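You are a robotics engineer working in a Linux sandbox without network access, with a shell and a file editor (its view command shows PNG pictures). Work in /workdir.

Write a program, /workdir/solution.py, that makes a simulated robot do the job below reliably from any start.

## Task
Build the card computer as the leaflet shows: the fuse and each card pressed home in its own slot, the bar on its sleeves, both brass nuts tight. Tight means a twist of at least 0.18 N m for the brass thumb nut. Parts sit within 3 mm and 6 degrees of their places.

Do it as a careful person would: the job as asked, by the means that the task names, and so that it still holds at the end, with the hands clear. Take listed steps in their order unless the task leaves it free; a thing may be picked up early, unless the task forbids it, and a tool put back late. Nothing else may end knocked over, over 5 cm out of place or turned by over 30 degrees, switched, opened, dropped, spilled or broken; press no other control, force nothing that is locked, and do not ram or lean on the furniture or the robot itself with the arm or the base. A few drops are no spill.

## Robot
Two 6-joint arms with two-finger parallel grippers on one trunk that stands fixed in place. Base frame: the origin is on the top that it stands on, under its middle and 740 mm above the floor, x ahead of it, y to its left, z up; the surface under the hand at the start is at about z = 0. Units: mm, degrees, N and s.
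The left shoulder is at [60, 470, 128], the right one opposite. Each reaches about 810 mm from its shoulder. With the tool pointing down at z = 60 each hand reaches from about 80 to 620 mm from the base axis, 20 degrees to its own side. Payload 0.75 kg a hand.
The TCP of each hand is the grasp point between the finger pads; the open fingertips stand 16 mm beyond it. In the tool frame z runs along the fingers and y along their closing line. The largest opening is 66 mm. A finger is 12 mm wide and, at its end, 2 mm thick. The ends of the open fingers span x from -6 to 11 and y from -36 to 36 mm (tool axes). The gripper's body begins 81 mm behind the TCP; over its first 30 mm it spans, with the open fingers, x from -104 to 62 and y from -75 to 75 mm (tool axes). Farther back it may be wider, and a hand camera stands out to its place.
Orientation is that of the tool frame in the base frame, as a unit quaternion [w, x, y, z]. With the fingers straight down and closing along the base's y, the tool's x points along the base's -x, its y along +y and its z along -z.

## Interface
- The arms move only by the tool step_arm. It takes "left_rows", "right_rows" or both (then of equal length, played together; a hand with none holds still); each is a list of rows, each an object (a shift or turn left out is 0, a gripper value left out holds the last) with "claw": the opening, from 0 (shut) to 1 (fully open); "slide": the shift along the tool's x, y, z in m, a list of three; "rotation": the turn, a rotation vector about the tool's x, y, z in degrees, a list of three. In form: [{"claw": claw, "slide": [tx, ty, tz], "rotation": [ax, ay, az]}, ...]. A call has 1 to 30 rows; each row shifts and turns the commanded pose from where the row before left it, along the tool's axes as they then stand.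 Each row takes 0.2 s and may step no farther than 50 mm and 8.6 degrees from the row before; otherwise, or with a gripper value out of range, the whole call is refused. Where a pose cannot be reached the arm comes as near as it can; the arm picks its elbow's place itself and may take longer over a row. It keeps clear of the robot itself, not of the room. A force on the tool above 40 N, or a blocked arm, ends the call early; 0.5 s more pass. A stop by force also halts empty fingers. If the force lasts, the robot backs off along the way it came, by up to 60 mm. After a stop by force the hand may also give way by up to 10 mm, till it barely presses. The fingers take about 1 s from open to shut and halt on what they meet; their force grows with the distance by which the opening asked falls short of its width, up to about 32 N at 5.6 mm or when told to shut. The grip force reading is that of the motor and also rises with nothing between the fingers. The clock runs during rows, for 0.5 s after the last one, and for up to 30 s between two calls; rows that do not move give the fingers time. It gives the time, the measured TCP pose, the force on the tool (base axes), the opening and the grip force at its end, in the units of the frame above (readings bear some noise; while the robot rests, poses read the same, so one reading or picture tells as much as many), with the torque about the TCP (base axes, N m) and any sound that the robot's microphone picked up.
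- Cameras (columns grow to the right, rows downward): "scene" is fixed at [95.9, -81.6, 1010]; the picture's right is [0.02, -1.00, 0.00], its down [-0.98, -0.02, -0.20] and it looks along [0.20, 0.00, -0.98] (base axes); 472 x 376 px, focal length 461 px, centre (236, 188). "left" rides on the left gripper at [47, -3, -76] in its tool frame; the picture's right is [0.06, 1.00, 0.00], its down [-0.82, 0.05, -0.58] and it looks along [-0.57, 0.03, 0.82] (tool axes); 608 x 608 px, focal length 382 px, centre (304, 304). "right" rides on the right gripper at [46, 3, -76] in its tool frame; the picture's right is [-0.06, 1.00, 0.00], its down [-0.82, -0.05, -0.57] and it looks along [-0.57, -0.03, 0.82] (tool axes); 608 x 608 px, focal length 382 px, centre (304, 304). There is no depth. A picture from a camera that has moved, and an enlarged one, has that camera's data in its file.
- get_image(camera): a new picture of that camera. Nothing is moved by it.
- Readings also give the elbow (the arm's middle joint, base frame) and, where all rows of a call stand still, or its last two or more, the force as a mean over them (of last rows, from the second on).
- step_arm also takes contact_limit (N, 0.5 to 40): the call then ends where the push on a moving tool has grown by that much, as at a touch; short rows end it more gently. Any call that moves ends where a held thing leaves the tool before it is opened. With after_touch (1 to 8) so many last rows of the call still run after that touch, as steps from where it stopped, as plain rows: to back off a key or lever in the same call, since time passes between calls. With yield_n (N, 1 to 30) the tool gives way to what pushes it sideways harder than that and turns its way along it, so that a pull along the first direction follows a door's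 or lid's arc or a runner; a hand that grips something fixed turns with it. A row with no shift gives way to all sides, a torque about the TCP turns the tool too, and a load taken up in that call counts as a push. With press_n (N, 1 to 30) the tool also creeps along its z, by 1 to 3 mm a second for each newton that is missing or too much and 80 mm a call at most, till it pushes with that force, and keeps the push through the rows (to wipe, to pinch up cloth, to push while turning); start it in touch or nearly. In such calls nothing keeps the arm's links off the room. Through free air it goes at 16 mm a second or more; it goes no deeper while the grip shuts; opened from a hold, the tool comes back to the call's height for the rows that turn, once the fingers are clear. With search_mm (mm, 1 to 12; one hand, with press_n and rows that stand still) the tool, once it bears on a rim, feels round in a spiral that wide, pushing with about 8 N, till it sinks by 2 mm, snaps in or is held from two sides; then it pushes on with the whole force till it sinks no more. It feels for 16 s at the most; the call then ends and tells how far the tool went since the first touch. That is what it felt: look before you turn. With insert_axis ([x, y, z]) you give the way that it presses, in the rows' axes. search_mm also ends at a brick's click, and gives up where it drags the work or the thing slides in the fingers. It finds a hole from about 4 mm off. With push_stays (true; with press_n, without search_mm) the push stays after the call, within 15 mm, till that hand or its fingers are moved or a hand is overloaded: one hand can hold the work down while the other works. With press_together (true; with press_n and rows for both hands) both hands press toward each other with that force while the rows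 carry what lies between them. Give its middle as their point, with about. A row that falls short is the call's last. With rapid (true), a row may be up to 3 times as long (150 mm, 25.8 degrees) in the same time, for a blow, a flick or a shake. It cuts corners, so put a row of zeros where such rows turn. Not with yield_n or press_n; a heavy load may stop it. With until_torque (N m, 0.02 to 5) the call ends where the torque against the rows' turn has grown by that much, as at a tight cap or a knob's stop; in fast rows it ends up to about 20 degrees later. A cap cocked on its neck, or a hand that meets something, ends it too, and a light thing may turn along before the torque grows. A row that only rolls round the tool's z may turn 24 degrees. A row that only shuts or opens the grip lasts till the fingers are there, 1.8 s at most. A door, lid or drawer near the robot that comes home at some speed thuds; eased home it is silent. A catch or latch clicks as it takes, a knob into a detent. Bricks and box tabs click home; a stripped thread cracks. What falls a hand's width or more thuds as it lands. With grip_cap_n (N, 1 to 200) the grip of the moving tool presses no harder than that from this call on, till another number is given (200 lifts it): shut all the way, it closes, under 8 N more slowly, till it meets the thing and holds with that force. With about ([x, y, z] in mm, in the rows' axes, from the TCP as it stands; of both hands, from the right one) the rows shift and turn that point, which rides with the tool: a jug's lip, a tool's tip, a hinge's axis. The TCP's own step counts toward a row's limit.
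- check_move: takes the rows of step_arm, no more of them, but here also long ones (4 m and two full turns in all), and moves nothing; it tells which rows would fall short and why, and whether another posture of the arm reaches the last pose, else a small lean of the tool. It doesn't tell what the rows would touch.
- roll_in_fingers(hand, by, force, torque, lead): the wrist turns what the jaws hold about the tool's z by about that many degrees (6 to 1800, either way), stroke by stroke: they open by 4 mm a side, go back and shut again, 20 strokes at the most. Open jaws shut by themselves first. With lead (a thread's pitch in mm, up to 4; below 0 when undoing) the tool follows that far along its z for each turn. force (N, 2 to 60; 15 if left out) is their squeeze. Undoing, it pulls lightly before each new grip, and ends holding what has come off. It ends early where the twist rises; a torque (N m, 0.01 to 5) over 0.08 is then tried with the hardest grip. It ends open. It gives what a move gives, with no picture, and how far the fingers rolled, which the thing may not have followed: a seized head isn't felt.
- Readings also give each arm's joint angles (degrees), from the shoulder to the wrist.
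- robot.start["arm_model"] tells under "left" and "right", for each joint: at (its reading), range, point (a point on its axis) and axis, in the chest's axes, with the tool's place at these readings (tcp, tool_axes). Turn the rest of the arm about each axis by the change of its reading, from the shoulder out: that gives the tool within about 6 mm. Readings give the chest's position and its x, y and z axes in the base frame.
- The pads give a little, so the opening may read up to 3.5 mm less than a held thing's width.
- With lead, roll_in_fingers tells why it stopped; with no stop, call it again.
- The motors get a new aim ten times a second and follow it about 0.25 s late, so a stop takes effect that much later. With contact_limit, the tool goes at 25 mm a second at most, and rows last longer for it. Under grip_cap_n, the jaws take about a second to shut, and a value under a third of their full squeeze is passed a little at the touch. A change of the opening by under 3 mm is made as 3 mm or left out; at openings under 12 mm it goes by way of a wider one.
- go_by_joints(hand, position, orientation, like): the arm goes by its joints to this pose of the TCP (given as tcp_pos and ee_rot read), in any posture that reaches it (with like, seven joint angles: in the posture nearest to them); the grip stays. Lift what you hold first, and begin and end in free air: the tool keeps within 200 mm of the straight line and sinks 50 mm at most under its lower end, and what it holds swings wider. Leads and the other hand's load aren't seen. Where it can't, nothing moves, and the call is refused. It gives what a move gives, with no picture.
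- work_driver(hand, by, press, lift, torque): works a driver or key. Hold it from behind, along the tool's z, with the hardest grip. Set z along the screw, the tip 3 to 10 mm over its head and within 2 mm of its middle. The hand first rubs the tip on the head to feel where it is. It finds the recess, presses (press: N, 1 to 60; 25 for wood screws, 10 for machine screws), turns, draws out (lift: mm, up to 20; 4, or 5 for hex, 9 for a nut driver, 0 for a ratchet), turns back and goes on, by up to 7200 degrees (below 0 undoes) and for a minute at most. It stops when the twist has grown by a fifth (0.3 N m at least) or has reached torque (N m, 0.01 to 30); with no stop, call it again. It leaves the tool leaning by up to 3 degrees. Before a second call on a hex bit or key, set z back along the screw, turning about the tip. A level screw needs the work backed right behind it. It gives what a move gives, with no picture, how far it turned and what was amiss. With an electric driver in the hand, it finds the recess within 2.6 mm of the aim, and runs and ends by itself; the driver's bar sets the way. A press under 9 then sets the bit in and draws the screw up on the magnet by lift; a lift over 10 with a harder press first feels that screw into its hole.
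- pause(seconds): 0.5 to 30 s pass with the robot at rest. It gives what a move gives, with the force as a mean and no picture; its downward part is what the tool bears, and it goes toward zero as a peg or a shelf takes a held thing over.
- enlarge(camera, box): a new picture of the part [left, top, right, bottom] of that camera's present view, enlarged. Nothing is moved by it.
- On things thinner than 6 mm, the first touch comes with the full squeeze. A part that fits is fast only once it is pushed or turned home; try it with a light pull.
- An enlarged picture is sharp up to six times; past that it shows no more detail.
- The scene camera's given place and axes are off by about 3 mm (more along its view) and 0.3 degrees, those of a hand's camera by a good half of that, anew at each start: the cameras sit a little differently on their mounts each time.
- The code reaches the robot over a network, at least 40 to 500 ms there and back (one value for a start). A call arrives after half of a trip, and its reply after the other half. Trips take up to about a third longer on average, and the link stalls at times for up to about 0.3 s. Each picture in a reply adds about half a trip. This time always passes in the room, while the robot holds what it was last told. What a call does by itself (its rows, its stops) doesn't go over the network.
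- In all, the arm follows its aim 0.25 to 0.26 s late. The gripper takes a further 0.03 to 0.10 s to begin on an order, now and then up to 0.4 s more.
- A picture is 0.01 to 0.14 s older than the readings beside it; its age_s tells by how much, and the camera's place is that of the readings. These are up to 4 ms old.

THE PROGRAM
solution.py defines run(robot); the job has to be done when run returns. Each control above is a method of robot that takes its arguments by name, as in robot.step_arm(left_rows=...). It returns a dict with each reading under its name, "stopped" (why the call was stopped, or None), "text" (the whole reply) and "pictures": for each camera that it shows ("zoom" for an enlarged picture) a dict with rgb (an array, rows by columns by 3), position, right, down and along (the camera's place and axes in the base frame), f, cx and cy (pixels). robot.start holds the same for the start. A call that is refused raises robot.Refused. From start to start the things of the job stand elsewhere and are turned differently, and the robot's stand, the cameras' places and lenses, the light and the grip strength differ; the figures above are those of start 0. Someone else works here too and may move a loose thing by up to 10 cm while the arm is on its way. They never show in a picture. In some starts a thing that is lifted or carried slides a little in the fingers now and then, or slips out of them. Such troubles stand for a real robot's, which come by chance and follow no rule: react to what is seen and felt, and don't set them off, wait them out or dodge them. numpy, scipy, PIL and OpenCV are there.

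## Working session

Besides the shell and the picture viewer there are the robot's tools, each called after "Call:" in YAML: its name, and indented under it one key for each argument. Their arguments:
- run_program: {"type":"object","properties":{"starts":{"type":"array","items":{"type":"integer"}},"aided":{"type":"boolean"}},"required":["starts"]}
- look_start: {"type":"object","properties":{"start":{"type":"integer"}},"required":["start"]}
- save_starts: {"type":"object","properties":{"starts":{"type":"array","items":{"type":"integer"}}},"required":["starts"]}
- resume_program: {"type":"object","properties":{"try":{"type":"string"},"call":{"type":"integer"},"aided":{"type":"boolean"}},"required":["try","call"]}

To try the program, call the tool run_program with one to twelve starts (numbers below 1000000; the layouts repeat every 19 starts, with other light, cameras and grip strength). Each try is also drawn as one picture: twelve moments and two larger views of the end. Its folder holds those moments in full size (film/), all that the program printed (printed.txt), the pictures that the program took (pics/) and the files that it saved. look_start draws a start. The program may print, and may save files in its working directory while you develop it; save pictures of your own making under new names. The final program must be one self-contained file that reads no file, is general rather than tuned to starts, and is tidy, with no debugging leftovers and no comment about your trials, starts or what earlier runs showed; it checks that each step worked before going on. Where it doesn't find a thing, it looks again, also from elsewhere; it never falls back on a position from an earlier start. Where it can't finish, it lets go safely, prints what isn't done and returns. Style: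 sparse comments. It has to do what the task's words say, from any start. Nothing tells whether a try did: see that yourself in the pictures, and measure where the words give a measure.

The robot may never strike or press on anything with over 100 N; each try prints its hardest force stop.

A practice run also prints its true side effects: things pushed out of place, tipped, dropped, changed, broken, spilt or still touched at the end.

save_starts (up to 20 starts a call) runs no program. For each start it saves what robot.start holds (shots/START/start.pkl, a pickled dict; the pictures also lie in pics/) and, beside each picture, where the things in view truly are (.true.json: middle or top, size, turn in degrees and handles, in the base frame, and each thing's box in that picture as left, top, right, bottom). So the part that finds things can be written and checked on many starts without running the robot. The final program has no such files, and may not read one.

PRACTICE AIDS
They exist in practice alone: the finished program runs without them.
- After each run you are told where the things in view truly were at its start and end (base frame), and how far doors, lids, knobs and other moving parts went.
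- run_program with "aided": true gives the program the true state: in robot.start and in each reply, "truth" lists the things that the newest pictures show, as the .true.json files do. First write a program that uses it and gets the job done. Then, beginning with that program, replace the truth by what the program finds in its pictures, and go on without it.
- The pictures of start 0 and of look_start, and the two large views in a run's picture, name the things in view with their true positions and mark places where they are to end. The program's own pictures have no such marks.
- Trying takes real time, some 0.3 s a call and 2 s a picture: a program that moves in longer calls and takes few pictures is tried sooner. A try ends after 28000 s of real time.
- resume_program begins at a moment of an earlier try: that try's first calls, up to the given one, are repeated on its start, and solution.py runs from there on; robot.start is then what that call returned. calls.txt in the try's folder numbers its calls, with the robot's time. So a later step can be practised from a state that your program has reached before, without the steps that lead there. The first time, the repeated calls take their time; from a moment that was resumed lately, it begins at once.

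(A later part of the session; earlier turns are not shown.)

```bash
cd /workdir; cat src/e_bench.py
```

```text
# ---------------------------------------------------------------- what is on the bench

CELL, CORNER, CELLS = 2.0, -600.0, 650


def cells_of(points):
    return np.clip(np.round((points[..., :2] - CORNER) / CELL).astype(int), 0, CELLS - 1)


def disc(radius):
    return cv2.getStructuringElement(cv2.MORPH_ELLIPSE, (2 * int(radius / CELL) + 1,) * 2)


def height_map(scene):
    heights = np.zeros((CELLS, CELLS), np.float32)
    tops = [apply(pose, piece.points) for shape, pose in scene for piece in shape.pieces]
    for points in sorted(tops, key=lambda p: p[:, 2].max()):
        cv2.fillConvexPoly(heights, cv2.convexHull(cells_of(points)[:, ::-1].astype(np.int32)), float(points[:, 2].max()))
    return heights


@functools.lru_cache(None)
def hand_points(width):
    pieces = hand_pieces(width)
    return [np.vstack([p.surface(spacing) for p in group]) for group, spacing in ((pieces[:2], 3), (pieces[2:4], 5), (pieces[4:], 8))]


class Terrain:
    """A height map, grown by several margins."""

    MARGINS = ((0, 2, 4), (2, 4, 10), (4, 10, 20))

    def __init__(self, heights):
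        self.grown = {m: cv2.dilate(heights - 2 * (heights < 10), disc(m)) for m in (0, 2, 4, 10, 20)}

    def depth(self, points, margin):
        """How far the lowest of the points lies under the grown surface."""
        i, j = cells_of(points).T
        return (self.grown[margin][i, j] - points[:, 2]).max()

    def crowding(self, tool, width):
        """A cost for how near the hand comes to things; infinite if it touches."""
        groups = [apply(tool, points) for points in hand_points(round(width))]
        for margins, cost in zip(self.MARGINS, (np.inf, 8.0, 2.0)):
            if any(self.depth(g, m) + k * m > 0 for g, m, k in zip(groups, margins, (0, 0.7, 0.7))):
                return cost
        return 0.0


class Bench:
    def __init__(self):
        self.board = Shape(board_pieces())
        self.parts = [Card(name) for name in ("video", "sound", "serial", "processor", "memory", "program")]
        self.parts += [Fuse(), Sleeve(ROD_X), Sleeve(-ROD_X), Bar(), Nut(ROD_X), Nut(-ROD_X)]
        self.ground = np.zeros((CELLS, CELLS), np.float32)

    def scene(self, without=None):
        return [(self.board, np.eye(4))] + [(p.shape, p.pose) for p in self.parts if p.pose is not None and p is not without]

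    def terrain(self, without=None, later=False):
        """What stands about now and, if asked, what will by the time that the part left out is fitted."""
        coming = [(p.shape, p.goal) for p in self.parts[:self.parts.index(without)]] if later else []
        return Terrain(np.maximum(self.ground, height_map(self.scene(without) + coming)))

    def chart(self, views, trunk):
        """Bounds the heights of unknown things: they rise from wherever the bare bench was never seen."""
        axis = CORNER + CELL * np.arange(CELLS)
        grid = np.stack(np.meshgrid(axis, axis, 0.0, indexing="ij"), -1)[:, :, 0]
        bare, low = np.zeros((2, CELLS, CELLS), np.uint8)
        for view in views:
            pixels, depth = view.project(grid)
            seen = (pixels > 2).all(2) & (pixels < view.size - 3).all(2) & (norm(grid - view.pose[:3, 3], axis=2) < 2 * view.pose[2, 3])
            bare |= seen & (view.sample(view.mask("bench"), pixels) > 0)
            low |= seen & (view.sample(cv2.morphologyEx(view.mask("pink"), cv2.MORPH_OPEN, np.ones((5, 5))), pixels) > 0)
        standing = [(p.shape, p.pose) for p in self.parts if p.pose is not None and p.place()[2] > 32]
        lying = [thing for thing in self.scene() if all(thing[0] is not shape for shape, _ in standing)]
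        bare = cv2.morphologyEx(bare, cv2.MORPH_OPEN, disc(4)) | (cv2.dilate(height_map(lying), disc(6)) > 0)
        low = (low & (cv2.dilate(height_map(self.scene()[1:]), disc(50)) > 0)) | (cv2.dilate(height_map(standing), disc(14)) > 0)
        covered = cv2.morphologyEx(1 - bare, cv2.MORPH_OPEN, disc(2))
        unknown = cv2.morphologyEx(covered & (1 - low), cv2.MORPH_OPEN, disc(6))
        small = unknown & (1 - cv2.morphologyEx(unknown, cv2.MORPH_OPEN, disc(66)))
        edge, inside = (CELL * cv2.distanceTransform(m, cv2.DIST_L2, 5) for m in (covered, unknown))
        self.ground = np.maximum.reduce([np.minimum(4 * edge, 37), np.minimum(6 * inside, 100) * small, np.minimum(2.2 * inside, 270)])
        self.ground[norm(grid[..., :2] - trunk[:2], axis=2) < 38] = 900

    def refit(self, part, guess, views, reach=7.0):
        pivot = guess @ frame(*part.centre)
        return fit_model(part.shape, guess, views, self.scene(part), part.spread, pivot, reach)

    def confirm(self, part, view):
        """Finds the part at or near its known place in a close view. Returns whether it did."""
        best = self.refit(part, part.pose, [view], 10)
        if best.score < 0.85:
            shifts = [(x, y, 0) for x in (-10, 0, 10) for y in (-10, 0, 10) if x or y]
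            best = max([best] + [self.refit(part, moved(part.pose, shift), [view], 8) for shift in shifts], key=lambda fit: fit.score)
        if best.score > part.least:
            part.pose = best.pose
        return best.score > part.least or self.search(part, [view], part.place(), 130)

    def find_parts(self, views):
        """Finds every part that is not yet fitted: in its place, where its colour shows, or else where it last was."""
        last = {part: (part.pose, part.pose is not None and part.entered()) for part in self.parts if not part.done}
        for part in last:
            part.pose = None
        for part, (pose, entered) in last.items():
            if not (entered and self.recall(part, pose, views, part.play)) and not self.search(part, views) and pose is not None:
                self.recall(part, pose, views, part.spread)

    def recall(self, part, pose, views, spread):
        """Finds the part near this pose. Returns whether it did."""
        fits = [fit_model(part.shape, pose, [view], self.scene(part), spread, pose @ frame(*part.centre), 7)
                for view in views if view.shows(apply(pose, [part.centre])).any()]
        best = max(fits + [Fit(None)], key=lambda fit: fit.score)
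        if best.score > part.least:
            part.pose = best.pose
        return best.score > part.least

    def search(self, part, views, around=None, radius=np.inf):
        """Finds the part in any of the views. Returns whether it did."""
        others = [p.place() for p in self.parts if p.name == part.name and p is not part and p.pose is not None]
        guesses = []
        for view in views:
            for match, pose in part_guesses(part, view, self.scene(part)):
                place = apply(pose, part.centre)
                sight = view.pose[:3, 3] - place
                if (sight[2] > 0.5 * norm(sight) and all(norm(place - other) > 23 for other in others)
                        and (around is None or norm(place - around) < radius)):
                    guesses.append((match - norm(sight) / 2000, pose, view))
        best, found = 0.0, None
        for match, pose, view in sorted(guesses, key=lambda g: -g[0])[:10]:
            fit = self.refit(part, pose, [view])
            if fit.score > part.least and match * fit.score ** 2 > best:
                best, found = match * fit.score ** 2, fit.pose
        if found is not None:
            part.pose = found
        return found is not None
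```

```bash
cd /workdir; cat src/f_job.py
```

```text
# ---------------------------------------------------------------- the job

# Hand poses in the robot's base frame: x, y, z, yaw, tilt.
PARKING = {"left": (190, 400, 290, -50, 0), "right": (190, -430, 290, 50, 0)}
SURVEY = {"left": [(210, 30, 270, -40, 0), (290, 130, 270, -75, 0), (170, 160, 270, -70, -8), (170, 300, 270, -45, -8),
                   (330, 400, 270, -75, -5)],
          "right": [(130, -230, 270, 10, -5), (130, -200, 270, 80, 0), (270, -130, 270, 45, 0), (320, -290, 270, 80, 5),
                    (290, -430, 270, 70, -8), (140, -400, 270, 45, -8)]}
HUB = {"left": (260, 330, 0), "right": (260, -330, 0)}
VARIATIONS = [(0, 0, 0), (30, -25, 20), (-15, 30, -20), (45, 10, -10)]

Plan = collections.namedtuple("Plan", "cost arm grip start goal final", defaults=[True])


def eased(count):
    s = np.arange(1, count + 1) / count
    return s * s * (3 - 2 * s)


class Job:
    def __init__(self, robot):
        self.link = Link(robot)
        self.arms = [Arm(self.link, side) for side in ("right", "left")]
        self.bench = Bench()
        self.surveys = 0

    def other(self, arm):
        return self.arms[arm is self.arms[0]]

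    # ------------------------------------------------------------ getting about

    def sweep(self, arm, *postures, pace=28.0):
        """Moves through the postures, joint by joint."""
        path, q = [], arm.solve(arm.aim)
        q = arm.joints() if q is None else q
        for end in map(arm.command, postures):
            length = norm(arm.chain(end)[0][:3, 3] - arm.chain(q)[0][:3, 3])
            count = int(1.5 * max(length / pace, np.abs(end - q).max() / 6)) + 1
            path += [q + (end - q) * s for s in eased(count)]
            q = end
        arm.swing(path)

    def corner(self, arm, pose, level, inward):
        """A posture above the pose, drawn in toward the arm's own side, at the level or as high as the arm gets."""
        toward = apply(arm.base(arm.errors), HUB[arm.side]) - pose[:3, 3]
        pose = moved(pose, inward * unit(toward * [1, 1, 0]))
        postures = (arm.posture(raised(pose, rise)) for rise in np.arange(level - pose[2, 3], -40, -20))
        return next((q for q in postures if q is not None and q[2] > 22), None)

    def travel(self, arm, target, load=None):
        """Goes up, across and down to the target, by the shortest such way that leaves room round the hand and its load."""
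        terrain, start, end, routes = self.bench.terrain(load), arm.tool(), arm.posture(target), []
        points = np.vstack(hand_points(round(arm.width())) + ([apply(load.held, load.surface)] if load else []))
        for rise, inward in sorted(itertools.product(range(0, 260, 20), (0, 60, 130)), key=lambda way: way[0] + 2 * way[1]):
            level = max(start[2, 3], target[2, 3]) + rise
            route = [self.corner(arm, pose, level, by) for pose, by in ((start, 0), (start, inward), (target, inward), (target, 0))] + [end]
            if any(q is None for q in route):
                continue
            path = [arm.predict(q) for a, b in zip(route, route[1:]) for q in np.linspace(a, b, int(norm((b - a) / [2, 2, 2, 4, 4, 6])) + 1)]
            aways = [min(norm(gap(T, pose)[[0, 1, 3, 4, 5]]) for pose in (start, target)) for T in path]
            margins = [4 if away < 20 else 10 if away < 55 else 20 for away in aways]
            routes.append((max(terrain.depth(apply(T, points), m) + m - 4 for T, m in zip(path, margins)), route))
            if routes[-1][0] <= 0:
                break
        depth, route = min(routes + [(np.inf, None)], key=lambda way: way[0])
        if depth > 12:
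            raise Trouble(f"no clear way for the {arm.side} arm")
        arm.parked, rise = False, arm.predict(route[0])[2, 3] - start[2, 3]
        if rise > 5 and arm.shift([0, 0, rise], 20):
            raise Trouble(f"the {arm.side} arm cannot rise")
        self.sweep(arm, *[b for a, b in zip(route[:-2], route[1:-1]) if norm(b - a) > 1 and norm(end - b) > 1], end)

    def park(self, arm):
        if not arm.parked:
            x, y, z, yaw, tilt = PARKING[arm.side]
            self.travel(arm, arm.base(arm.errors) @ hand_pose((x, y, z), yaw, tilt))
            arm.parked = True

    # ------------------------------------------------------------ looking

    def look(self, arm, at=None, span=240.0):
        """A view from the hand's camera, enlarged round a point if one is given, and located by the board if it shows."""
        window = None
        if at is not None:
            whole = arm.view(self.link.start_pictures[arm.side])
            if not whole.located:
                whole = self.look(arm)
            pixel, depth = whole.project(at)
            half = float(np.clip(whole.f * span / depth / 2, 51, 300))
            corner = np.clip(pixel - half, 0, whole.size - 2 * half)
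            window = [int(v) for v in np.r_[corner, corner + 2 * half]]
        view = arm.view(self.link.picture(arm.side, window))
        other = self.other(arm)
        view.blinds.append((Shape(hand_pieces(other.width())), inv(view.pose) @ other.tool()))
        if not view.located:
            arm.locate(view, self.bench.board, self.bench.scene()[1:])
        return view

    def tour(self, arm, variation):
        """Pictures from above the hand's half of the bench, each with its readings."""
        shots, (dx, dy, turn) = [], VARIATIONS[variation % len(VARIATIONS)]
        poses = [(x + dx, y + dy, z, yaw + turn, tilt) for x, y, z, yaw, tilt in SURVEY[arm.side]]
        for x, y, z, yaw, tilt in poses + [PARKING[arm.side]]:
            self.sweep(arm, arm.solve(hand_pose((x, y, z), yaw, tilt)), pace=38)
            shots.append((self.link.picture(arm.side), dict(self.link.state)))
        arm.parked = True
        return shots

    def orient(self, arm):
        """Tours till the camera has shown its fingers and the board. Returns the pictures."""
        shots = []
        for variation in range(len(VARIATIONS)):
            shots += self.tour(arm, variation)
            arm.gains = white_balance([picture for picture, _ in shots])
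            if (any(arm.find_fingers(picture) for picture, _ in shots)
                    and any(arm.find_board(picture, self.bench.board) for picture in self.replay(shots))):
                return shots
        raise Trouble(f"the {arm.side} camera doesn't show the computer")

    def survey(self):
        """Finds the parts that are not yet fitted and the things that stand in the way."""
        views = []
        for arm in self.arms:
            if self.surveys:
                self.park(arm)
                arm.claw(66)
            else:
                x, y, z, yaw, tilt = PARKING[arm.side]
                self.sweep(arm, arm.solve(hand_pose((x, y, z), yaw, tilt)))
        for arm in self.arms:
            shots = self.tour(arm, self.surveys) if self.surveys else self.orient(arm)
            for picture in self.replay(shots):
                arm.locate(arm.view(picture), self.bench.board, self.bench.scene()[1:])
            arm.anchor = None
            views += [arm.view(picture) for picture in self.replay(shots)]
        self.surveys += 1
        self.bench.find_parts(views)
        self.bench.chart(views, self.arms[0].base(self.arms[0].errors)[:3, 3])

    def replay(self, shots):
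        """Yields earlier pictures, each with the readings put back to what they were then."""
        now = self.link.state
        try:
            for picture, self.link.state in shots:
                yield picture
        finally:
            self.link.state = now

    def watch(self, arm, part):
        """Brings the other hand's camera to where it has a clear sight of the part."""
        watcher, terrain, spots = self.other(arm), self.bench.terrain(), []
        if isinstance(part, Bar):
            part.focus = 0.85 * np.array(part.tips[np.argmax(apply(inv(arm.tool()) @ part.pose, part.tips)[:, 0])])
        point = apply(raised(part.pose, -25), part.focus)
        side = 1 if watcher.side == "left" else -1
        hand = np.vstack([apply(arm.tool(), g[::8]) for g in hand_points(round(arm.width()))]
                         + [np.linspace(*apply(arm.base(arm.errors), arm.chain(arm.joints())[1][[2, 4]]), 12)])
        hiding = self.bench.scene(part) + [(Shape(hand_pieces(arm.width())), arm.tool())]
        marks = part.surface[norm(part.surface - part.focus, axis=1) < 70]
        marks = apply(part.pose, marks[::len(marks) // 40 + 1])
        for bearing, distance, height in itertools.product(range(60, 151, 15), (210, 260, 320), (110, 160)):
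            offset = apply(frame(rz=side * bearing), [distance, 0, height])
            pose = hand_pose(point + offset, side * bearing + 180, np.degrees(np.arctan2(distance + 20, height + 40)) - 32)
            cost = watcher.strain(pose) + abs(bearing - 120) / 60 + distance / 100 - (1.5 + part.sway) * abs(unit(offset) @ arm.tool()[:3, 1])
            if cost < np.inf:
                own = np.vstack([apply(pose, g[::8]) for g in hand_points(66)])
                if terrain.depth(own, 20) < -20 and norm(own[:, None] - hand, axis=2).min() > 70:
                    eye = (pose @ watcher.mount)[:3, 3]
                    hidden = np.min([shape.cast(T, eye, unit(marks - eye))[0] for shape, T in hiding], 0) < norm(marks - eye, axis=1) - 3
                    spots.append((cost + 6 * hidden.mean(), pose))
        if spots:
            self.travel(watcher, min(spots, key=lambda s: s[0])[1])
        return bool(spots)

    def sight(self, arm, part):
        """Views of the part from the working hand and, if it is watching, from the other."""
        watcher = self.other(arm)
        views = [] if watcher.parked else [self.look(watcher, apply(part.pose, part.focus), part.span)]
        return [self.look(arm)] + [view for view in views if view.located]

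    # ------------------------------------------------------------ choosing a grip

    def effort(self, arm, pose, width, rise, terrain):
        cost = np.inf if pose[2, 2] > -0.4 else arm.strain(pose)
        if cost < np.inf:
            cost += terrain.crowding(pose, width)
        return cost + arm.strain(raised(pose, rise)) if cost < np.inf else cost

    def plans(self, part, starts, goals):
        """The ways to take the part from one of the starts to one of the goals, the cheapest first."""
        terrain, known, ways, plans = self.bench.terrain(part, later=len(starts) > 1), {}, [], []

        def effort(arm, pose, width, rise):
            key = arm.side, width, rise, (pose.round(1) + 0.0).tobytes()
            if key not in known:
                known[key] = self.effort(arm, pose, width, rise, terrain)
            return known[key]

        for arm, grip in itertools.product(self.arms, part.grips):
            if len(starts) > 1 or effort(arm, starts[0] @ grip.pose, grip.opening, part.pull + 25) < np.inf:
                sight = unit(np.array([-0.5, 0.87 if arm.side == "right" else -0.87, 0]))
                ways += [(grip.cost + 6 * part.failed.count(grip) + part.sway * (1 - abs((goal @ grip.pose)[:3, 1] @ sight))
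                          + effort(arm, goal @ grip.pose, grip.width + 8, part.entry + 30), arm, grip, goal) for goal in goals]
        ways = sorted((way for way in ways if way[0] < np.inf), key=lambda way: way[0])
        if len(starts) > 1:
            ways = list({(way[2].pose.round(1)[2, 2], way[0].round(1)): way for way in ways}.values())[:10]
        for (cost, arm, grip, goal), start in itertools.product(ways, starts):
            plans.append(Plan(cost + effort(arm, start @ grip.pose, grip.opening, part.pull + 25), arm, grip, start, goal))
        return sorted((plan for plan in plans if plan.cost < np.inf), key=lambda plan: plan.cost)

    def spares(self, part):
        """Poses in which the part could be set down on free bench."""
        terrain, base = self.bench.terrain(part), self.arms[0].base(self.arms[0].errors)
        spots = [apply(base, (x, y, 0)) * [1, 1, 0] for x in range(110, 440, 45) for y in range(-380, 260, 45)]
        return [frame(*spot) @ resting for spot in spots for resting in part.spares
                if terrain.depth(spot + [[15, 15, 0], [15, -15, 0], [-15, 15, 0], [-15, -15, 0]], 20) <= 0]

    def choose(self, part, aside=False):
        """A plan that takes the part to its place or else, as a first step, to a free spot from where one does."""
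        goals = [part.goal @ twin for twin in part.twins]
        direct = [] if aside else self.plans(part, [part.pose], goals)[:1]
        if part.spares and not (direct and (direct[0].cost < part.awkward or part.moves > 1)):
            onward = self.plans(part, self.spares(part), goals)
            tried = set()
            for later in onward:
                if len(tried) > 60 or (direct and later.cost > direct[0].cost - 6):
                    break
                if id(later.start) not in tried:
                    tried.add(id(later.start))
                    for first in self.plans(part, [part.pose], [later.start @ twin for twin in part.twins])[:1]:
                        if not direct or first.cost < direct[0].cost - 4:
                            return first._replace(final=False)
        if not direct:
            raise Trouble(f"the {part.name} is out of reach")
        return direct[0]

    def assign(self, part):
        """Of two like parts, takes the one for this place that suits both places best."""
        for other in self.bench.parts:
            if other.name == part.name and other is not part and not other.done and other.pose is not None:
                costs = []
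                for _ in range(2):
                    best = [self.plans(p, [p.pose], [p.goal @ twin for twin in p.twins])[:1] for p in (part, other)]
                    costs.append(sum(plan[0].cost if plan else 40 for plan in best))
                    part.pose, other.pose = other.pose, part.pose
                if costs[1] < costs[0]:
                    part.pose, other.pose = other.pose, part.pose

    # ------------------------------------------------------------ picking up

    def recheck(self, arm, part):
        """Looks at the part from close by. Returns how far it is from where it was taken to be."""
        expected, place = part.pose, part.place()
        if not self.bench.confirm(part, self.look(arm)) or norm(part.place() - place) > 25:
            raise Trouble(f"the {part.name} is not where it was")
        return norm(gap(expected, part.pose))

    def grasp(self, part, plan):
        """Shuts the fingers on the part. Returns whether they hold it."""
        arm, grip = plan.arm, plan.grip
        self.park(self.other(arm))
        terrain, above = self.bench.terrain(part), raised(part.pose @ grip.pose @ frame(z=-15), 30)
        roomy = all(terrain.crowding(pose, 66) < 8 for pose in (above, raised(part.pose @ grip.pose, 20)))
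        arm.claw(66 if roomy else grip.opening)
        self.travel(arm, above if roomy else raised(part.pose @ grip.pose, 35))
        if self.recheck(arm, part) > 16:
            return False
        arm.settle(raised(part.pose @ grip.pose, 24), (1.5, 6, 1.2), 3)
        if self.recheck(arm, part) > 3:
            arm.settle(raised(part.pose @ grip.pose, 24), (1.5, 6, 1.2), 3)
        arm.claw(grip.opening)
        if arm.lower(part.pose @ grip.pose) < 3:
            arm.claw(0)
            if -4 < arm.width() - grip.width < 2:
                part.held = inv(arm.tool()) @ part.pose
                part.held[1, 3] = inv(grip.pose)[1, 3]
                return True
        arm.claw(grip.opening)
        arm.lift(35)
        return False

    def fetch(self, part, aside=False):
        """Picks the part up. Returns the plan that goes with the grip."""
        for _ in range(4):
            part.plan = plan = self.choose(part, aside)
            if self.grasp(part, plan):
                part.plan = plan._replace(start=part.pose)
                plan.arm.lift(part.entry + 12 if part.entered() else part.pull)
                if not part.in_hand():
                    raise Trouble(f"the {part.name} slipped out")
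                return plan
        raise Trouble(f"the {part.name} could not be picked up")

    # ------------------------------------------------------------ fitting

    def inspect(self, arm, part, doubt=1.0):
        """Measures how the part sits in the fingers. They hold it square, but it may have slid or swung between them."""
        part.pose = arm.tool() @ part.held
        views, pads, best = self.sight(arm, part), arm.tool() @ frame(z=11), Fit(None)
        square = frame(z=-11) @ inv(part.plan.grip.pose)
        dx, _, dz, _, swung, _ = gap(np.eye(4), frame(z=-11) @ part.held @ inv(square))
        for swing, slide in [(0, 0), (0, 0), (-12, 0), (12, 0), (0, 9), (-25, 0), (25, 0)]:
            guess = raised(pads @ frame(dx, 0, dz, ry=swung + swing) @ square, -slide)
            fit = fit_model(part.shape, guess, views, self.bench.scene(part), [2.5 * doubt, 0.4, 2.5 * doubt, 0.7, 3.5 * doubt, 0.7],
                            pads, 10 * doubt)
            best, doubt = max(best, fit, key=lambda f: f.score), 1.0
            if best.score > part.least:
                break
        if best.score < part.least - 0.12:
            raise Trouble(f"the {part.name} doesn't show in the hand")
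        part.pose, part.held = best.pose, inv(arm.tool()) @ best.pose

    def insert(self, arm, part, goal):
        """Brings the held part over its place and leads it in. If it lands on a rim, it tries again, then a little to each side."""
        self.travel(arm, raised(goal, part.entry + 30) @ inv(part.held), part)
        part.pose = arm.tool() @ part.held
        self.watch(arm, part)
        for aside in [(0, 0), (0, 0), (1.2, 0), (-1.2, 0), (0, 1.2), (0, -1.2), (0, 0)]:
            aim = moved(goal, aside + (0,))
            ready = raised(aim, part.entry + 11)
            self.inspect(arm, part)
            for _ in range(3):
                arm.settle(ready @ inv(part.held), (1.0, 4, 0.8), 5, apply(part.held, part.tips))
                self.inspect(arm, part, 0.4)
                if near(part.pose, ready, part.tips, (1.6, 6, 1.2)):
                    break
            left = arm.lower(aim @ inv(part.held), apply(part.held, part.tips), part.feel, part.entry,
                             (max(part.catch, part.entry - 15), part.firm))
            part.pose = arm.tool() @ part.held
            if left < part.catch and part.entered():
                return
            arm.lift(part.entry + 16 - left)
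        raise Trouble(f"the {part.name} doesn't go in")

    def release(self, part, opening=None):
        arm = part.plan.arm
        part.pose, part.held = arm.tool() @ part.held, None
        arm.claw(opening or part.plan.grip.width + 10)
        arm.lift(30, 10)

    def set_down(self, part, pose):
        arm = part.plan.arm
        self.travel(arm, raised(pose, part.pull + 10) @ inv(part.held), part)
        with contextlib.suppress(Trouble):
            self.inspect(arm, part)
        target = pose @ inv(part.held)
        arm.settle(raised(target, part.pull - 3), (2, 6, 2), 3)
        arm.lower(raised(target, -5), feel=6)
        self.release(part, part.plan.grip.opening)
        part.pose, part.moves = pose, part.moves + 1

    def is_home(self, arm, part):
        """Whether the pictures show the part down in its place."""
        views = self.sight(arm, part)
        for chosen in [views] + [[view] for view in views[::-1]]:
            fit = fit_model(part.shape, part.pose, chosen, self.bench.scene(part), part.play, part.pose @ frame(*part.tip), 9)
            if fit.score > part.least - 0.1:
                return fit.pose[2, 3] - part.goal[2, 3] < part.home
        raise Trouble(f"the {part.name} doesn't show in its place")

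    def press(self, part):
        """Pushes the part with the fingertips. Returns whether it bore the full push at the height of its place."""
        terrain, home = self.bench.terrain(part), raised(part.pose, -part.height())
        cost, arm, way = min(((way.cost + self.effort(arm, home @ way.pose, 0, 40, terrain), arm, way)
                              for arm in self.arms for way in part.presses), key=lambda option: option[0])
        if cost == np.inf:
            raise Trouble(f"the {part.name} is out of reach")
        if norm(self.other(arm).tool()[:3, 3] - part.place()) < 150:
            self.park(self.other(arm))
        self.travel(arm, raised(home @ way.pose, 35))
        self.look(arm)
        arm.claw(0)
        arm.settle(raised(home @ way.pose, 15), (1.0, 4, 1.5), 5)
        left = arm.lower(raised(home @ way.pose, -4), firm=(np.inf, 29)) - 4
        arm.lift(30, 10)
        arm.claw(40)
        return -3 < left < part.home

    def free_roll(self, arm, part, point):
        """The span of the last joint, round the angle that it has, over which the hand clears everything."""
        terrain, now = self.bench.terrain(part), arm.joints()[5]
        pose, ends = hand_pose(point, heading(arm.tool()) + 180), []
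        for way in (-10, 10):
            end = now
            while abs(end + way) < 170 and terrain.crowding(pose @ frame(rz=end + way - now), 40) < np.inf:
                end += way
            ends.append(np.clip(end, -160, 160))
        return ends

    def screw(self, arm, part):
        """Turns the nut down in strokes until it is tight. A twist counts only with the fingertips clear of the bar."""
        point = part.goal[:3, 3] + 22.5 * UP
        first, last = self.free_roll(arm, part, point)
        arm.shift([0, 0, -3])
        for _ in range(int(6000 / max(last - first, 90))):
            if arm.width() < 30 and arm.twist(last) and arm.tool()[2, 3] > point[2] - 5:
                return
            arm.claw(66)
            if arm.tool()[2, 3] < point[2]:
                arm.shift([0, 0, 8])
            arm.roll(first, 22)
            if arm.settle(hand_pose(point, heading(arm.tool()) + 180), (1.8, 2.2, 1.5), 6):
                arm.claw(0)
                if not part.in_hand():
                    raise Trouble("the fingers lost the nut")
        raise Trouble("the nut doesn't come tight")

    def carry(self, part):
        """Takes the part to its place and lets go of it there. Returns the arm that did."""
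        if isinstance(part, Nut) and part.entered():
            plan = part.plan = self.choose(part)
            if not self.grasp(part, plan):
                raise Trouble("the nut could not be gripped")
        else:
            self.assign(part)
            while not (plan := self.fetch(part)).final:
                self.set_down(part, plan.goal)
            self.insert(plan.arm, part, plan.goal)
        if isinstance(part, Nut):
            self.screw(plan.arm, part)
        self.release(part)
        part.pose = plan.goal
        return plan.arm

    def install(self, part):
        if part.presses:
            home = part.entered() and self.press(part)
            if not home:
                self.carry(part)
                home = self.press(part) or self.press(part)
        else:
            home = part.entered() and part.height() < part.home and not isinstance(part, Nut)
            home = home or self.is_home(self.carry(part), part)
        if not home:
            raise Trouble(f"the {part.name} doesn't go home")
        part.pose = min((part.goal @ twin for twin in part.twins), key=lambda goal: norm(gap(goal, part.pose)))

    # ------------------------------------------------------------ the whole job

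    def move_aside(self, part):
        self.set_down(part, self.fetch(part, aside=True).goal)

    def let_go(self, part):
        """Leaves a held part where it is safe: in its place, on free bench or in its holder. Then frees the hands."""
        if part.in_hand():
            arm, grip = part.plan.arm, part.plan.grip
            part.pose = arm.tool() @ part.held
            if part.entered() and part.height() < part.catch:
                self.release(part)
            else:
                arm.lift(part.entry + 12 - part.height() if part.entered() else 12)
                terrain = self.bench.terrain(part)
                havens = [(self.effort(arm, pose @ twin @ grip.pose, grip.opening, 50, terrain), pose @ twin)
                          for pose in self.spares(part) for twin in part.twins]
                self.set_down(part, min(havens + [(50, part.plan.start)], key=lambda haven: haven[0])[1])
        part.held = None
        for arm in self.arms:
            if not arm.parked:
                arm.claw(min(arm.width() + 10, 66))
                arm.lift(30, 10)

    def persist(self, step, part):
        """Does a step with the part. After any trouble it lets go, looks round anew and starts over."""
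        for attempt in range(6):
            try:
                if attempt or part.pose is None:
                    self.let_go(part)
                    self.survey()
                if part.pose is None:
                    raise Trouble(f"the {part.name} cannot be found")
                return step(part)
            except Trouble as trouble:
                print(f"Trouble: {trouble}.")
                part.failed += [part.plan.grip] if part.plan else []
        raise Trouble(f"the {part.name} was given up")

    def build(self):
        self.survey()
        for part in self.bench.parts:
            if part.spares and part.pose is not None and all(abs(part.place()[:2]) < (128, 68)):
                self.persist(self.move_aside, part)     # the cards would shut it in
        for part in self.bench.parts:
            self.persist(self.install, part)
            part.done = True

    def withdraw(self):
        for part in self.bench.parts:
            if part.held is not None:
                with contextlib.suppress(Trouble):
                    self.let_go(part)
        for arm in self.arms:
            with contextlib.suppress(Trouble):
                self.park(arm)


def run(robot):
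    job = Job(robot)
    try:
        job.build()
    except Trouble as trouble:
        print(f"Stopped: {trouble}.")
    job.withdraw()
    left = [part.name for part in job.bench.parts if not part.done]
    print("Not done: " + ", ".join(left) + "." if left else "The computer is built.")
```

```bash
cd /workdir/dev; for f in trace.py full.py e17.py e14.py sm.sh t17.py lib.py; do echo "== $f"; cat $f; done; ls ../runs | tail -30
```

```text
== trace.py


import pickle,os,time,traceback
np.set_printoptions(precision=1,suppress=True,linewidth=200)
_L=open('log.txt','w'); _N={'calls':0,'t':0,'im':0}
def vec(T): return gap(np.eye(4),T)
def log(*a): print('[%d %.0fs]'%(_N['calls'],_N['t']),*[('%.2f'%x if isinstance(x,(float,np.floating)) else x) for x in a],file=_L,flush=True)
def overlay(view,shape,T,scene):
    im=np.ascontiguousarray((255*(view.rgb[:,:,::-1]/255)**.8).astype(np.uint8))
    e,_,P,ac,st=expected_edges(view,shape,T,list(scene))
    if len(e):
        fo,s=edge_candidates(view,P,ac,st,1.2); px,d=view.project(P); good=((abs(fo)<np.maximum(.45*view.f/d,1.3)[:,None])&(s>.15)).any(1)
        for q,a,g in zip(px,ac,good):
            t=a[::-1]*[1,-1]*1.2; cv2.line(im,tuple(np.round((q-t)*16).astype(int)),tuple(np.round((q+t)*16).astype(int)),(0,255,255) if g else (255,0,255),1,cv2.LINE_AA,4)
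    return im
_call=Link.call
def _c(self,control,**k):
    r=_call(self,control,**k); _N['calls']+=1; _N['t']=r.get('time',_N['t'])
    if r.get('stopped'): log('   STOP',r['stopped'][:130])
    snd=[l for l in r.get('text','').split('\n') if any(w in l.lower() for w in('sound','click','thud','crack','felt','rolled','sank','short'))]
    if snd: log('   TEXT',' | '.join(snd)[:400])
    return r
Link.call=_c
_fit=fit_model; _N['quiet']=0
def _keep(n,f,shape,guess,views,scene,spread,pivot,reach):
    if views: cv2.imwrite(n+'.jpg',np.hstack([overlay(v,shape,f.pose,scene) for v in views]))
    pickle.dump(([(cv2.imencode('.png',v.rgb)[1],v.f,v.centre,v.pose,v.blinds) for v in views],shape,guess,scene,spread,pivot,reach,f.pose),open(n+'.pkl','wb'))
def fit_model(shape,guess,views,scene,spread,pivot=None,reach=6.0):
    f=_fit(shape,guess,views,scene,spread,pivot,reach); args=(shape,guess,views,scene,spread,pivot,reach)
    if 0<len(shape.pieces)<12 and len(shape.edges)>6:
        if not _N.get('best') or f.score>_N['best'][0].score: _N['best']=(f,args)
        if not _N['quiet']:
            _N['im']+=1; n='f%03d'%_N['im']; log('  fit',n,f.score,f.count,len(views),'at',vec(f.pose)); _keep(n,f,*args)
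    return f
def _wrap(cls,name,pre=None,post=None,quiet=False):
    g=getattr(cls,name,None)
    if g is None: return
    def w(self,*a,**k):
        if pre: pre(self,*a,**k)
        _N['quiet']+=quiet
        try: r=g(self,*a,**k)
        except Trouble as e:
            if not getattr(e,'seen',0):
                log('TROUBLE in',name,e); e.seen=1
                if name=='inspect' and _N.get('best'): log('   best x%d'%_N['calls'],_N['best'][0].score); _keep('x%d'%_N['calls'],_N['best'][0],*_N['best'][1])
            raise
        finally: _N['quiet']-=quiet
        if post: post(self,r,*a,**k)
        return r
    setattr(cls,name,w)
def _miss(s,target,*a,**k):
    tip=frame(*np.mean(np.reshape(k.get('tips',next((x for x in a if np.ndim(x)==2),(0,0,0))),(-1,3)),0)); return gap(s.tool()@tip,target@tip)
def _c0(s,*a,**k): _N['c0']=_N['calls']; _N['F']=[]
_wrap(Arm,'settle',_c0,lambda s,r,*a,**k:log('  settle',r,_N['calls']-_N['c0'],_miss(s,*a,**k)))
_wrap(Arm,'lower',_c0,lambda s,r,*a,**k:log('  lower',_N['calls']-_N['c0'],_miss(s,*a,**k),'left %.1f'%r,'F',' '.join('%.0f/%.0f'%f for f in _N['F'][-14:]),_N['lat']))
_wrap(Arm,'claw',None,lambda s,r,o,**k:log('  claw',o,s.width(),s.value('finger_force')) if o<1 else 0)
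_wrap(Arm,'locate',lambda s,v,*a:_N.__setitem__('b',v.pose),lambda s,r,v,*a:0 if _N['quiet'] or r and norm(vec(v.pose@inv(_N['b'])))<1.5 else log('  locate',s.side,r,vec(v.pose@inv(_N['b']))))
_wrap(Bench,'confirm',lambda s,p,*a:_N.update(p=p.pose,best=None),lambda s,r,p,v:(r or _keep('x%d'%_N['calls'],_N['best'][0],*_N['best'][1]) if _N['best'] else 0,log('  confirm',r,_N['best'][0].score if _N['best'] else '','moved',gap(_N['p'],p.pose),'at',vec(p.pose)),cv2.imwrite('c%03d.jpg'%_N['calls'],overlay(v,p.shape,p.pose,s.scene(p)))),True)
def _insp(s,r,arm,p,*a):
    _N['im']+=1; n='f%03d'%_N['im']; f,args=_N['best']; log('  inspect',n,f.score,f.count,len(args[2]),'held moved',vec(p.held@inv(_N['h'])@frame(z=11))-[0,0,11,0,0,0],'at',vec(p.pose)); _keep(n,f,*args)
def _insp0(s,arm,p,*a): _N['h']=p.held; _N['best']=None
_wrap(Job,'inspect',_insp0,_insp,True)
_wrap(Bench,'search',None,lambda s,r,p,*a,**k:log('  search',p.name,r,vec(p.pose) if r else ''),True)
_wrap(Job,'survey',lambda s:log('SURVEY'),lambda s,r:log('  found',*[p.name[:3]+str(None if p.pose is None else p.place().round().astype(int)) for p in s.bench.parts if not p.done]),True)
_wrap(Job,'choose',None,lambda s,r,p,*a,**k:log(' plan',p.name,r.cost,r.arm.side,r.final,'pick',r.arm.posture(p.pose@r.grip.pose),'lean %.0f'%(180-lean(p.pose@r.grip.pose)),'put',r.arm.posture(r.goal@r.grip.pose),'lean %.0f'%(180-lean(r.goal@r.grip.pose)),'' if r.final else vec(r.goal)))
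_wrap(Job,'travel',None,lambda s,r,a,T,*b:log('  travel miss',gap(a.tool(),T)[:3]) if norm(gap(a.tool(),T)[:3])>9 else 0)
_wrap(Job,'watch',None,lambda s,r,a,p,*b:log('  watch',r,s.other(a).tool()[:3,3]))
_wrap(Job,'fetch',lambda s,p,*a,**k:log('FETCH',p.name))
_wrap(Job,'insert',lambda s,a,p,*b,**k:log('INSERT',p.name))
_wrap(Job,'press',lambda s,p,*b,**k:log('PRESS',p.name),lambda s,r,p:log('  pressed',r))
_wrap(Job,'free_roll',None,lambda s,r,*a:log('  free roll',r))
_wrap(Job,'let_go',lambda s,p:log('LET GO',p.name,p.in_hand()))
_wrap(Job,'set_down',lambda s,p,T:log('SET DOWN',p.name,vec(T)))
_wrap(Job,'is_home',None,lambda s,r,a,p:log('  home',r))
_wrap(Job,'screw',lambda s,*a:log('SCREW'))
_wrap(Job,'install')
_wrap(Job,'move_aside')
_J=open('joints.txt','w')
def _rec(s,r,*a,**k):
    if s.value('wrist_force')[2]>=max([f[1] for f in _N.get('F',[])]+[-99]): _N['lat']=np.array(s.value('wrist_force')[:2])
    _N.setdefault('F',[]).append((s.tool()[2,3],s.value('wrist_force')[2]))
    qa,qr=s.solve(s.aim),s.solve(s.reading())
    if qa is not None and qr is not None: print(_N['calls'],int(s.side=='left'),int(bool(r)),*np.r_[qa,qr,s.value('wrist_force'),s.value('wrist_torque'),vec(s.tool())[:3]].round(3),file=_J,flush=True)
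_wrap(Arm,'play',None,_rec)
def _l0(s,*a,**k): _N['l0']=s.tool(); _N['c0']=_N['calls']
_wrap(Arm,'lift',_l0,lambda s,r,*a,**k:log('  lift',_N['calls']-_N['c0'],gap(_N['l0'],s.tool())))
_wrap(Arm,'roll',None,lambda s,r,to,*a,**k:log('  roll %.0f>%.1f'%(to,s.joints()[5]),vec(s.tool())[:3],'F',np.array(s.value('wrist_force')),'T %.2f'%s.value('wrist_torque')[2],s.width()))
def renew(job):
    old=job.bench.parts; job.bench.parts=Bench().parts; job.bench.board=Bench().board
    for p,o in zip(job.bench.parts,old): p.pose=o.pose; p.done=getattr(o,'done',False); p.held=o.held; p.plan=getattr(o,'plan',None); p.moves=o.moves; p.failed=[]
    job.surveys=getattr(job,'surveys',1)
    for a in job.arms: a.anchor=None; a.settled,a.slack,a.lag=getattr(a,'settled',np.zeros(6)),getattr(a,'slack',np.zeros(6)),getattr(a,'lag',np.zeros(6))
def snap(job,name):
    r=job.link.robot; job.link.robot=None; pickle.dump((job,dict(calls=_N['calls'])),open(f'job_{name}.pkl','wb')); job.link.robot=r; log('SNAP',name)
def unsnap(robot,path):
    job,n=pickle.load(open('/workdir/runs/'+path,'rb')); job.link.robot=robot; renew(job); job.link.state.update({k:v for k,v in robot.start.items() if k!='pictures'}); _N['calls']=n['calls']; return job
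import sys,types
_M=types.ModuleType(__name__); _M.__dict__.update(globals())
_dump=pickle.dump; _load=pickle.load
class _P:
    @staticmethod
    def dump(o,f): sys.modules[__name__]=_M; _dump(o,f)
    @staticmethod
    def load(f): sys.modules[__name__]=_M; return _load(f)
pickle=_P
== full.py
_run=run
_wrap(Job,'persist',lambda s,f,p:snap(s,'%s%d'%('m' if f==s.move_aside else 'i',s.bench.parts.index(p))))
def run(robot):
  try: _run(robot)
  except Exception: log(traceback.format_exc()[-900:])
  log('END')
== e17.py
def run(robot):
  try:
    job=Job(robot); job.survey(); P=job.bench.parts; snap(job,'s')
    for p in (P[0],P[1]): job.persist(job.install,p); p.done=True
    snap(job,'f')
    real=job.bench.terrain
    p=P[6]
    if all(abs(p.place()[:2]) < (128, 68)): job.persist(job.move_aside,p)
    Bench.terrain=lambda s,without=None,later=False: Terrain(np.maximum(s.ground,height_map(s.scene(without)+[(c.shape,c.goal) for c in s.parts[2:6]])))
    job.install(p)
  except Exception: log(traceback.format_exc()[-600:])
== e14.py
def run(robot):
  try:
    job=unsnap(robot,'026_start2/job_m.pkl'); P=job.bench.parts; part=P[10]; arm=job.arms[0]
    part.plan=Plan(0,arm,part.grips[0],part.pose,part.goal)
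    job.screw(arm,part); snap(job,'t')
    job.release(part); part.pose=part.goal; job.is_home(arm,part); part.done=True
  except Exception: log(traceback.format_exc()[-600:])
== sm.sh
#!/bin/bash
# sm.sh run : compact summary per start
for d in /workdir/runs/$1_start*; do echo "== ${d##*start} $(tail -1 $d/log.txt | cut -c1-14)"; sed 's/  */ /g; s/\[ /[/g' $d/log.txt | awk '
/FETCH/{printf "%s%s:", (n++?" | ":""), substr($4,1,3); m="f"}
/INSERT/{m="i"} /PRESS/{m="p"} /SET DOWN/{m="s"; printf " set"} /SCREW/{m="w"; printf " screw"}
/ lower /&&(m=="i"||m=="p"){for(i=1;i<=NF;i++) if($i=="left") printf " %s%s", m, (m=="p"?$(i+1)-4:$(i+1))}
/ home False/{printf " NOTHOME"} /pressed False/{printf " NOTPRESSED"}
/TROUBLE/{s=$0; sub(/.*TROUBLE in [a-z_]* /,"",s); printf " !%s%s", $1, substr(s,1,45)}
/STOP/&&!/torque grew/{printf " STOP%s", $1} /TEXT/{printf " TEXT%s", $1} /Error/{printf " %s",$0}
END{print ""}'; done
== t17.py
from lib import *
for s,centre in ((16,None),(0,(62,76.5,7.3))):
  for cards in (0,1):
    job=loadjob(f'038_start{s}/job_s.pkl'); p=job.bench.parts[6]; p.pose=loadjob(f'038_start{s}/job_f.pkl').bench.parts[6].pose if s==0 else frame(112,22,13.9,rz=-23)@frame(ry=90)@frame(z=-4.3)
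    if centre: p.pose=moved(p.pose,np.array(centre)-p.place())
    for c in job.bench.parts[:6*cards]: c.pose=c.goal
    ter=job.bench.terrain(p); print(s,'cards',cards,'fuse',p.place(),'blades',-p.pose[:3,2])
    G=[(('w',x,yaw,t),g) for x in (-11,-16,-6) for yaw in (0,180,15,-15,165,195) for t in range(-55,56,5) for g in flat_grips([(x,0,3.2)],(yaw,),(t,),29,12)]
    G+=[(('l',y,yaw,t),g) for y in (-8.5,8.5) for yaw in (-90,90,-75,75,-105,105) for t in range(-55,56,5) for g in flat_grips([(-4.3,y,3.2)],(yaw,),(t,),33,12)]
    for arm in job.arms:
        d=[]
        for n,g in G:
            T=p.pose@g.pose
            if T[2,2]<-.4 and (c:=arm.strain(T))<np.inf:
                d.append(([round(float(ter.depth(apply(T,q),m))) for q,m in zip(hand_points(round(g.opening)),(0,2,4))],round(c),n,round(180-lean(T))))
        print('  ',arm.side,sum(max(x[0])<=0 for x in d),sorted(d,key=lambda x:max(x[0][0]+3,*x[0][1:]))[:3])
== lib.py
import glob,pickle,sys,time
for f in sorted(glob.glob('/workdir/src/*.py')): exec(compile(open(f).read(),f,'exec'))
from mos import mosaic
np.set_printoptions(precision=2,suppress=True,linewidth=170)
def cam_of(p):
    T=np.eye(4); T[:3,:3]=Rotation.from_matrix(np.array([p['right'],p['down'],p['along']]).T).as_matrix(); T[:3,3]=p['position']; return T
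def tool_of(r,s):
    T=np.eye(4); q=r[s+'_ee_rot']; T[:3,:3]=Rotation.from_quat([q[1],q[2],q[3],q[0]]).as_matrix(); T[:3,3]=r[s+'_tcp_pos']; return T
def vec(T): return gap(np.eye(4),T)
def logview(p,W=np.eye(4)):
    C=cam_of(p); s=p['cam']
    return View(p,W@C,[(finger_blind(p['r'][s+'_gripper_width']),inv(C)@tool_of(p['r'],s))])
def overlay(view,items,scene=(),gamma=.8,blind=False):
    im=np.ascontiguousarray((255*(view.rgb[:,:,::-1]/255)**gamma).astype(np.uint8))
    if blind:
        g=np.mgrid[0:608:6,0:608:6].reshape(2,-1).T.astype(float); ok=view.shows(view.pose[:3,3]+view.rays(g)*300,-1)
        for u,v in g[~ok].astype(int): im[v,u]=(0,0,255)
    for k,(sh,T) in enumerate(items):
        e,_,P,ac,st=expected_edges(view,sh,T,[i for j,i in enumerate(items) if j!=k]+list(scene))
        if not len(e): continue
        fo,s=edge_candidates(view,P,ac,st,1.2); px,d=view.project(P); good=((abs(fo)<np.maximum(.45*view.f/d,1.3)[:,None])&(s>.15)).any(1)
        for q,a,g in zip(px,ac,good):
            t=a[::-1]*[1,-1]*1.2; cv2.line(im,tuple(np.round((q-t)*16).astype(int)),tuple(np.round((q+t)*16).astype(int)),(0,255,255) if g else (255,0,255),1,cv2.LINE_AA,4)
    return im
class Fake:
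    def __init__(s,start): s.start=start
def offline(start,board):
    d=pickle.load(open(f'/workdir/shots/{start}/start.pkl','rb')); link=Link(Fake(d)); arms={s:Arm(link,s) for s in('left','right')}
    for s,a in arms.items(): a.world=frame(-board[0],-board[1],0); a.find_fingers(d['pictures'][s])
    return link,arms
def load7(i,run='012'):
    out=pickle.load(open(f'/workdir/runs/{run}_start{i}/out.pkl','rb'))
    for s,p,st,aim in out[1:]: p['rgb']=cv2.imdecode(p['rgb'],1)
    return out[0],out[1:]
def views12(i,R={}):
    if not R: R.update(pickle.load(open('/workdir/dev/views12.pkl','rb')))
    return [View(dict(rgb=rgb,f=f,cx=c[0]+.5,cy=c[1]+.5),T,[(finger_blind(66),B)]) for rgb,f,c,T,B,r in R[i]]
import types
_M=types.ModuleType('<run_path>'); _M.__dict__.update(globals()); sys.modules['<run_path>']=_M
def loadfit(path):
    V,shape,guess,scene,spread,pivot,reach,pose=pickle.load(open('/workdir/runs/'+path+'.pkl','rb'))
    return [View(dict(rgb=cv2.imdecode(r,1),f=f,cx=c[0]+.5,cy=c[1]+.5),T,B) for r,f,c,T,B in V],shape,guess,scene,spread,pivot,reach,pose
def scatter(pairs,path,cols=3,size=330,groups=None):
    ims=[]
    for title,x,y in pairs:
        im=np.full((size,size,3),255,np.uint8); lo=np.minimum([x.min(),y.min()],0); hi=np.maximum([x.max(),y.max()],0)
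        px=lambda a,b:(int(15+(a-lo[0])/(hi[0]-lo[0])*(size-30)),int(size-15-(b-lo[1])/(hi[1]-lo[1])*(size-30)))
        cv2.line(im,px(lo[0],0),px(hi[0],0),(150,)*3); cv2.line(im,px(0,lo[1]),px(0,hi[1]),(150,)*3)
        for i,(a,b) in enumerate(zip(x,y)):
            g=0 if groups is None else int(groups[i]); cv2.circle(im,px(a,b),1,((g*83)%220,(g*151)%200,(g*47+60)%230),-1)
        cv2.putText(im,'%s x%.1f..%.1f y%.1f..%.1f'%(title,lo[0],hi[0],lo[1],hi[1]),(2,12),0,.42,(0,0,0)); ims.append(im)
    while len(ims)%cols: ims.append(ims[0]*0+255)
    cv2.imwrite(path,np.vstack([np.hstack(ims[i:i+cols]) for i in range(0,len(ims),cols)]))
class _U(pickle.Unpickler):
    def find_class(s,m,n): return globals()[n] if n in globals() and m!='builtins' and not m.startswith(('numpy','scipy')) else super().find_class(m,n)
def loadjob(path):
    job,n=_U(open('/workdir/runs/'+path,'rb')).load(); old=job.bench.parts; job.bench.parts=Bench().parts
    for p,o in zip(job.bench.parts,old): p.pose,p.done,p.held,p.plan,p.moves=o.pose,o.done,o.held,getattr(o,'plan',None),o.moves
    return job
def loadfit(path):
    V,shape,guess,scene,spread,pivot,reach,pose=_U(open('/workdir/runs/'+path+'.pkl','rb')).load()
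    return [View(dict(rgb=cv2.imdecode(r,1),f=f,cx=c[0]+.5,cy=c[1]+.5),T,B) for r,f,c,T,B in V],shape,guess,scene,spread,pivot,reach,pose
def mapim(job,title=''):
    h=np.maximum(job.bench.ground,height_map(job.bench.scene())); im=cv2.applyColorMap((255*np.sqrt(np.minimum(h,280)/280)).astype(np.uint8),cv2.COLORMAP_JET)
    for a in job.arms:
        i,j=cells_of(a.tool()[:3,3]); cv2.circle(im,(int(j),int(i)),4,(255,255,255),1)
    im=np.ascontiguousarray(im[80:450,70:590][::-1,::-1]); cv2.putText(im,title,(4,16),0,.6,(255,255,255),2); return im
025_start2
026_start2
027_start2
028_start2
029_start2
030_start2
031_start2
032_start2
033_start2
034_start2
035_start0
035_start1
035_start11
035_start13
035_start16
035_start18
035_start3
035_start4
035_start5
035_start7
035_start8
035_start9
036_start9
037_start5
038_start0
038_start10
038_start13
038_start15
038_start16
038_start9
```

```bash
cd /workdir/dev; time python3 t17.py; cat t18.py; cat sub.py
```

```text
16 cards 0 fuse [117.62  19.62  13.9 ] blades [-0.92  0.39 -0.  ]
   right 10 [([-3, -19, -6], 0, ('w', -6, -15, -20), 20), ([-3, -21, -3], 0, ('w', -6, -15, -15), 15), ([-3, -23, -3], 0, ('w', -6, -15, -10), 10)]
   left 0 []
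16 cards 1 fuse [117.62  19.62  13.9 ] blades [-0.92  0.39 -0.  ]
   right 0 [([33, 26, 24], 0, ('l', -8.5, -105, -15), 15), ([33, 27, 12], 0, ('l', -8.5, -105, -10), 10), ([34, 28, 33], 1, ('l', -8.5, -90, -20), 20)]
   left 0 []
0 cards 0 fuse [62.  76.5  7.3] blades [-0.03  0.98 -0.2 ]
   right 7 [([-6, -7, -27], 2, ('w', -6, 0, 10), 2), ([-5, -18, -16], 4, ('w', -6, 0, 5), 7), ([-5, -12, -40], 3, ('w', -6, 180, -5), 7)]
   left 32 [([-6, -7, -27], 4, ('w', -6, 0, 10), 2), ([-5, -35, -2], 0, ('w', -11, 180, 10), 22), ([-5, -17, -21], 0, ('w', -16, 180, 5), 17)]
0 cards 1 fuse [62.  76.5  7.3] blades [-0.03  0.98 -0.2 ]
   right 6 [([-6, -7, -9], 2, ('w', -6, 0, 10), 2), ([-5, -18, -26], 4, ('w', -6, 0, 5), 7), ([-5, -12, -28], 3, ('w', -6, 180, -5), 7)]
   left 80 [([-6, -31, -17], 0, ('w', -11, 180, 20), 32), ([-6, -29, -9], 0, ('w', -11, 180, 25), 37), ([-6, -7, -9], 4, ('w', -6, 0, 10), 2)]
from lib import *
import json
s=16; job=loadjob(f'038_start{s}/job_s.pkl'); ims=[]
for f in sorted(glob.glob(f'/workdir/runs/038_start{s}/pics/0[0-5]*.json'))[3:16]:
    d=json.load(open(f)); im=cv2.imread(f[:-4]+'png'); C=cam_of(d if 'position' in d else d['camera'])
    side='left' if 'left' in f else 'right'; arm=job.arms[side=='left']
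    l=apply(inv(arm.world@C),[110,22,14]); u,v=l[:2]/l[2]*382+304
    if l[2]>0 and 0<u<608 and 0<v<608: ims.append(cv2.resize(cv2.getRectSubPix(im,(130,130),(u,v)),(260,260),interpolation=cv2.INTER_CUBIC))
cv2.imwrite('/tmp/m.jpg',np.hstack(ims[:6]))
def sub(path,a,b,n=1):
    s=open(path).read(); assert s.count(a)>=1,(path,a)
    if n==1: assert s.count(a)==1,(path,a,s.count(a))
    open(path,'w').write(s.replace(a,b))
def cut(path,a,b,new):
    """replaces from marker a up to marker b (None = end)"""
    s=open(path).read(); i=s.index(a); j=len(s) if b is None else s.index(b,i)
    open(path,'w').write(s[:i]+new+s[j:])
G,P,V,A,B,J,T=['/workdir/'+p for p in('src/a_geom.py','src/b_parts.py','src/c_vision.py','src/d_arm.py','src/e_bench.py','src/f_job.py','dev/trace.py')]
real	0m3.955s
user	0m3.944s
sys	0m0.116s
```

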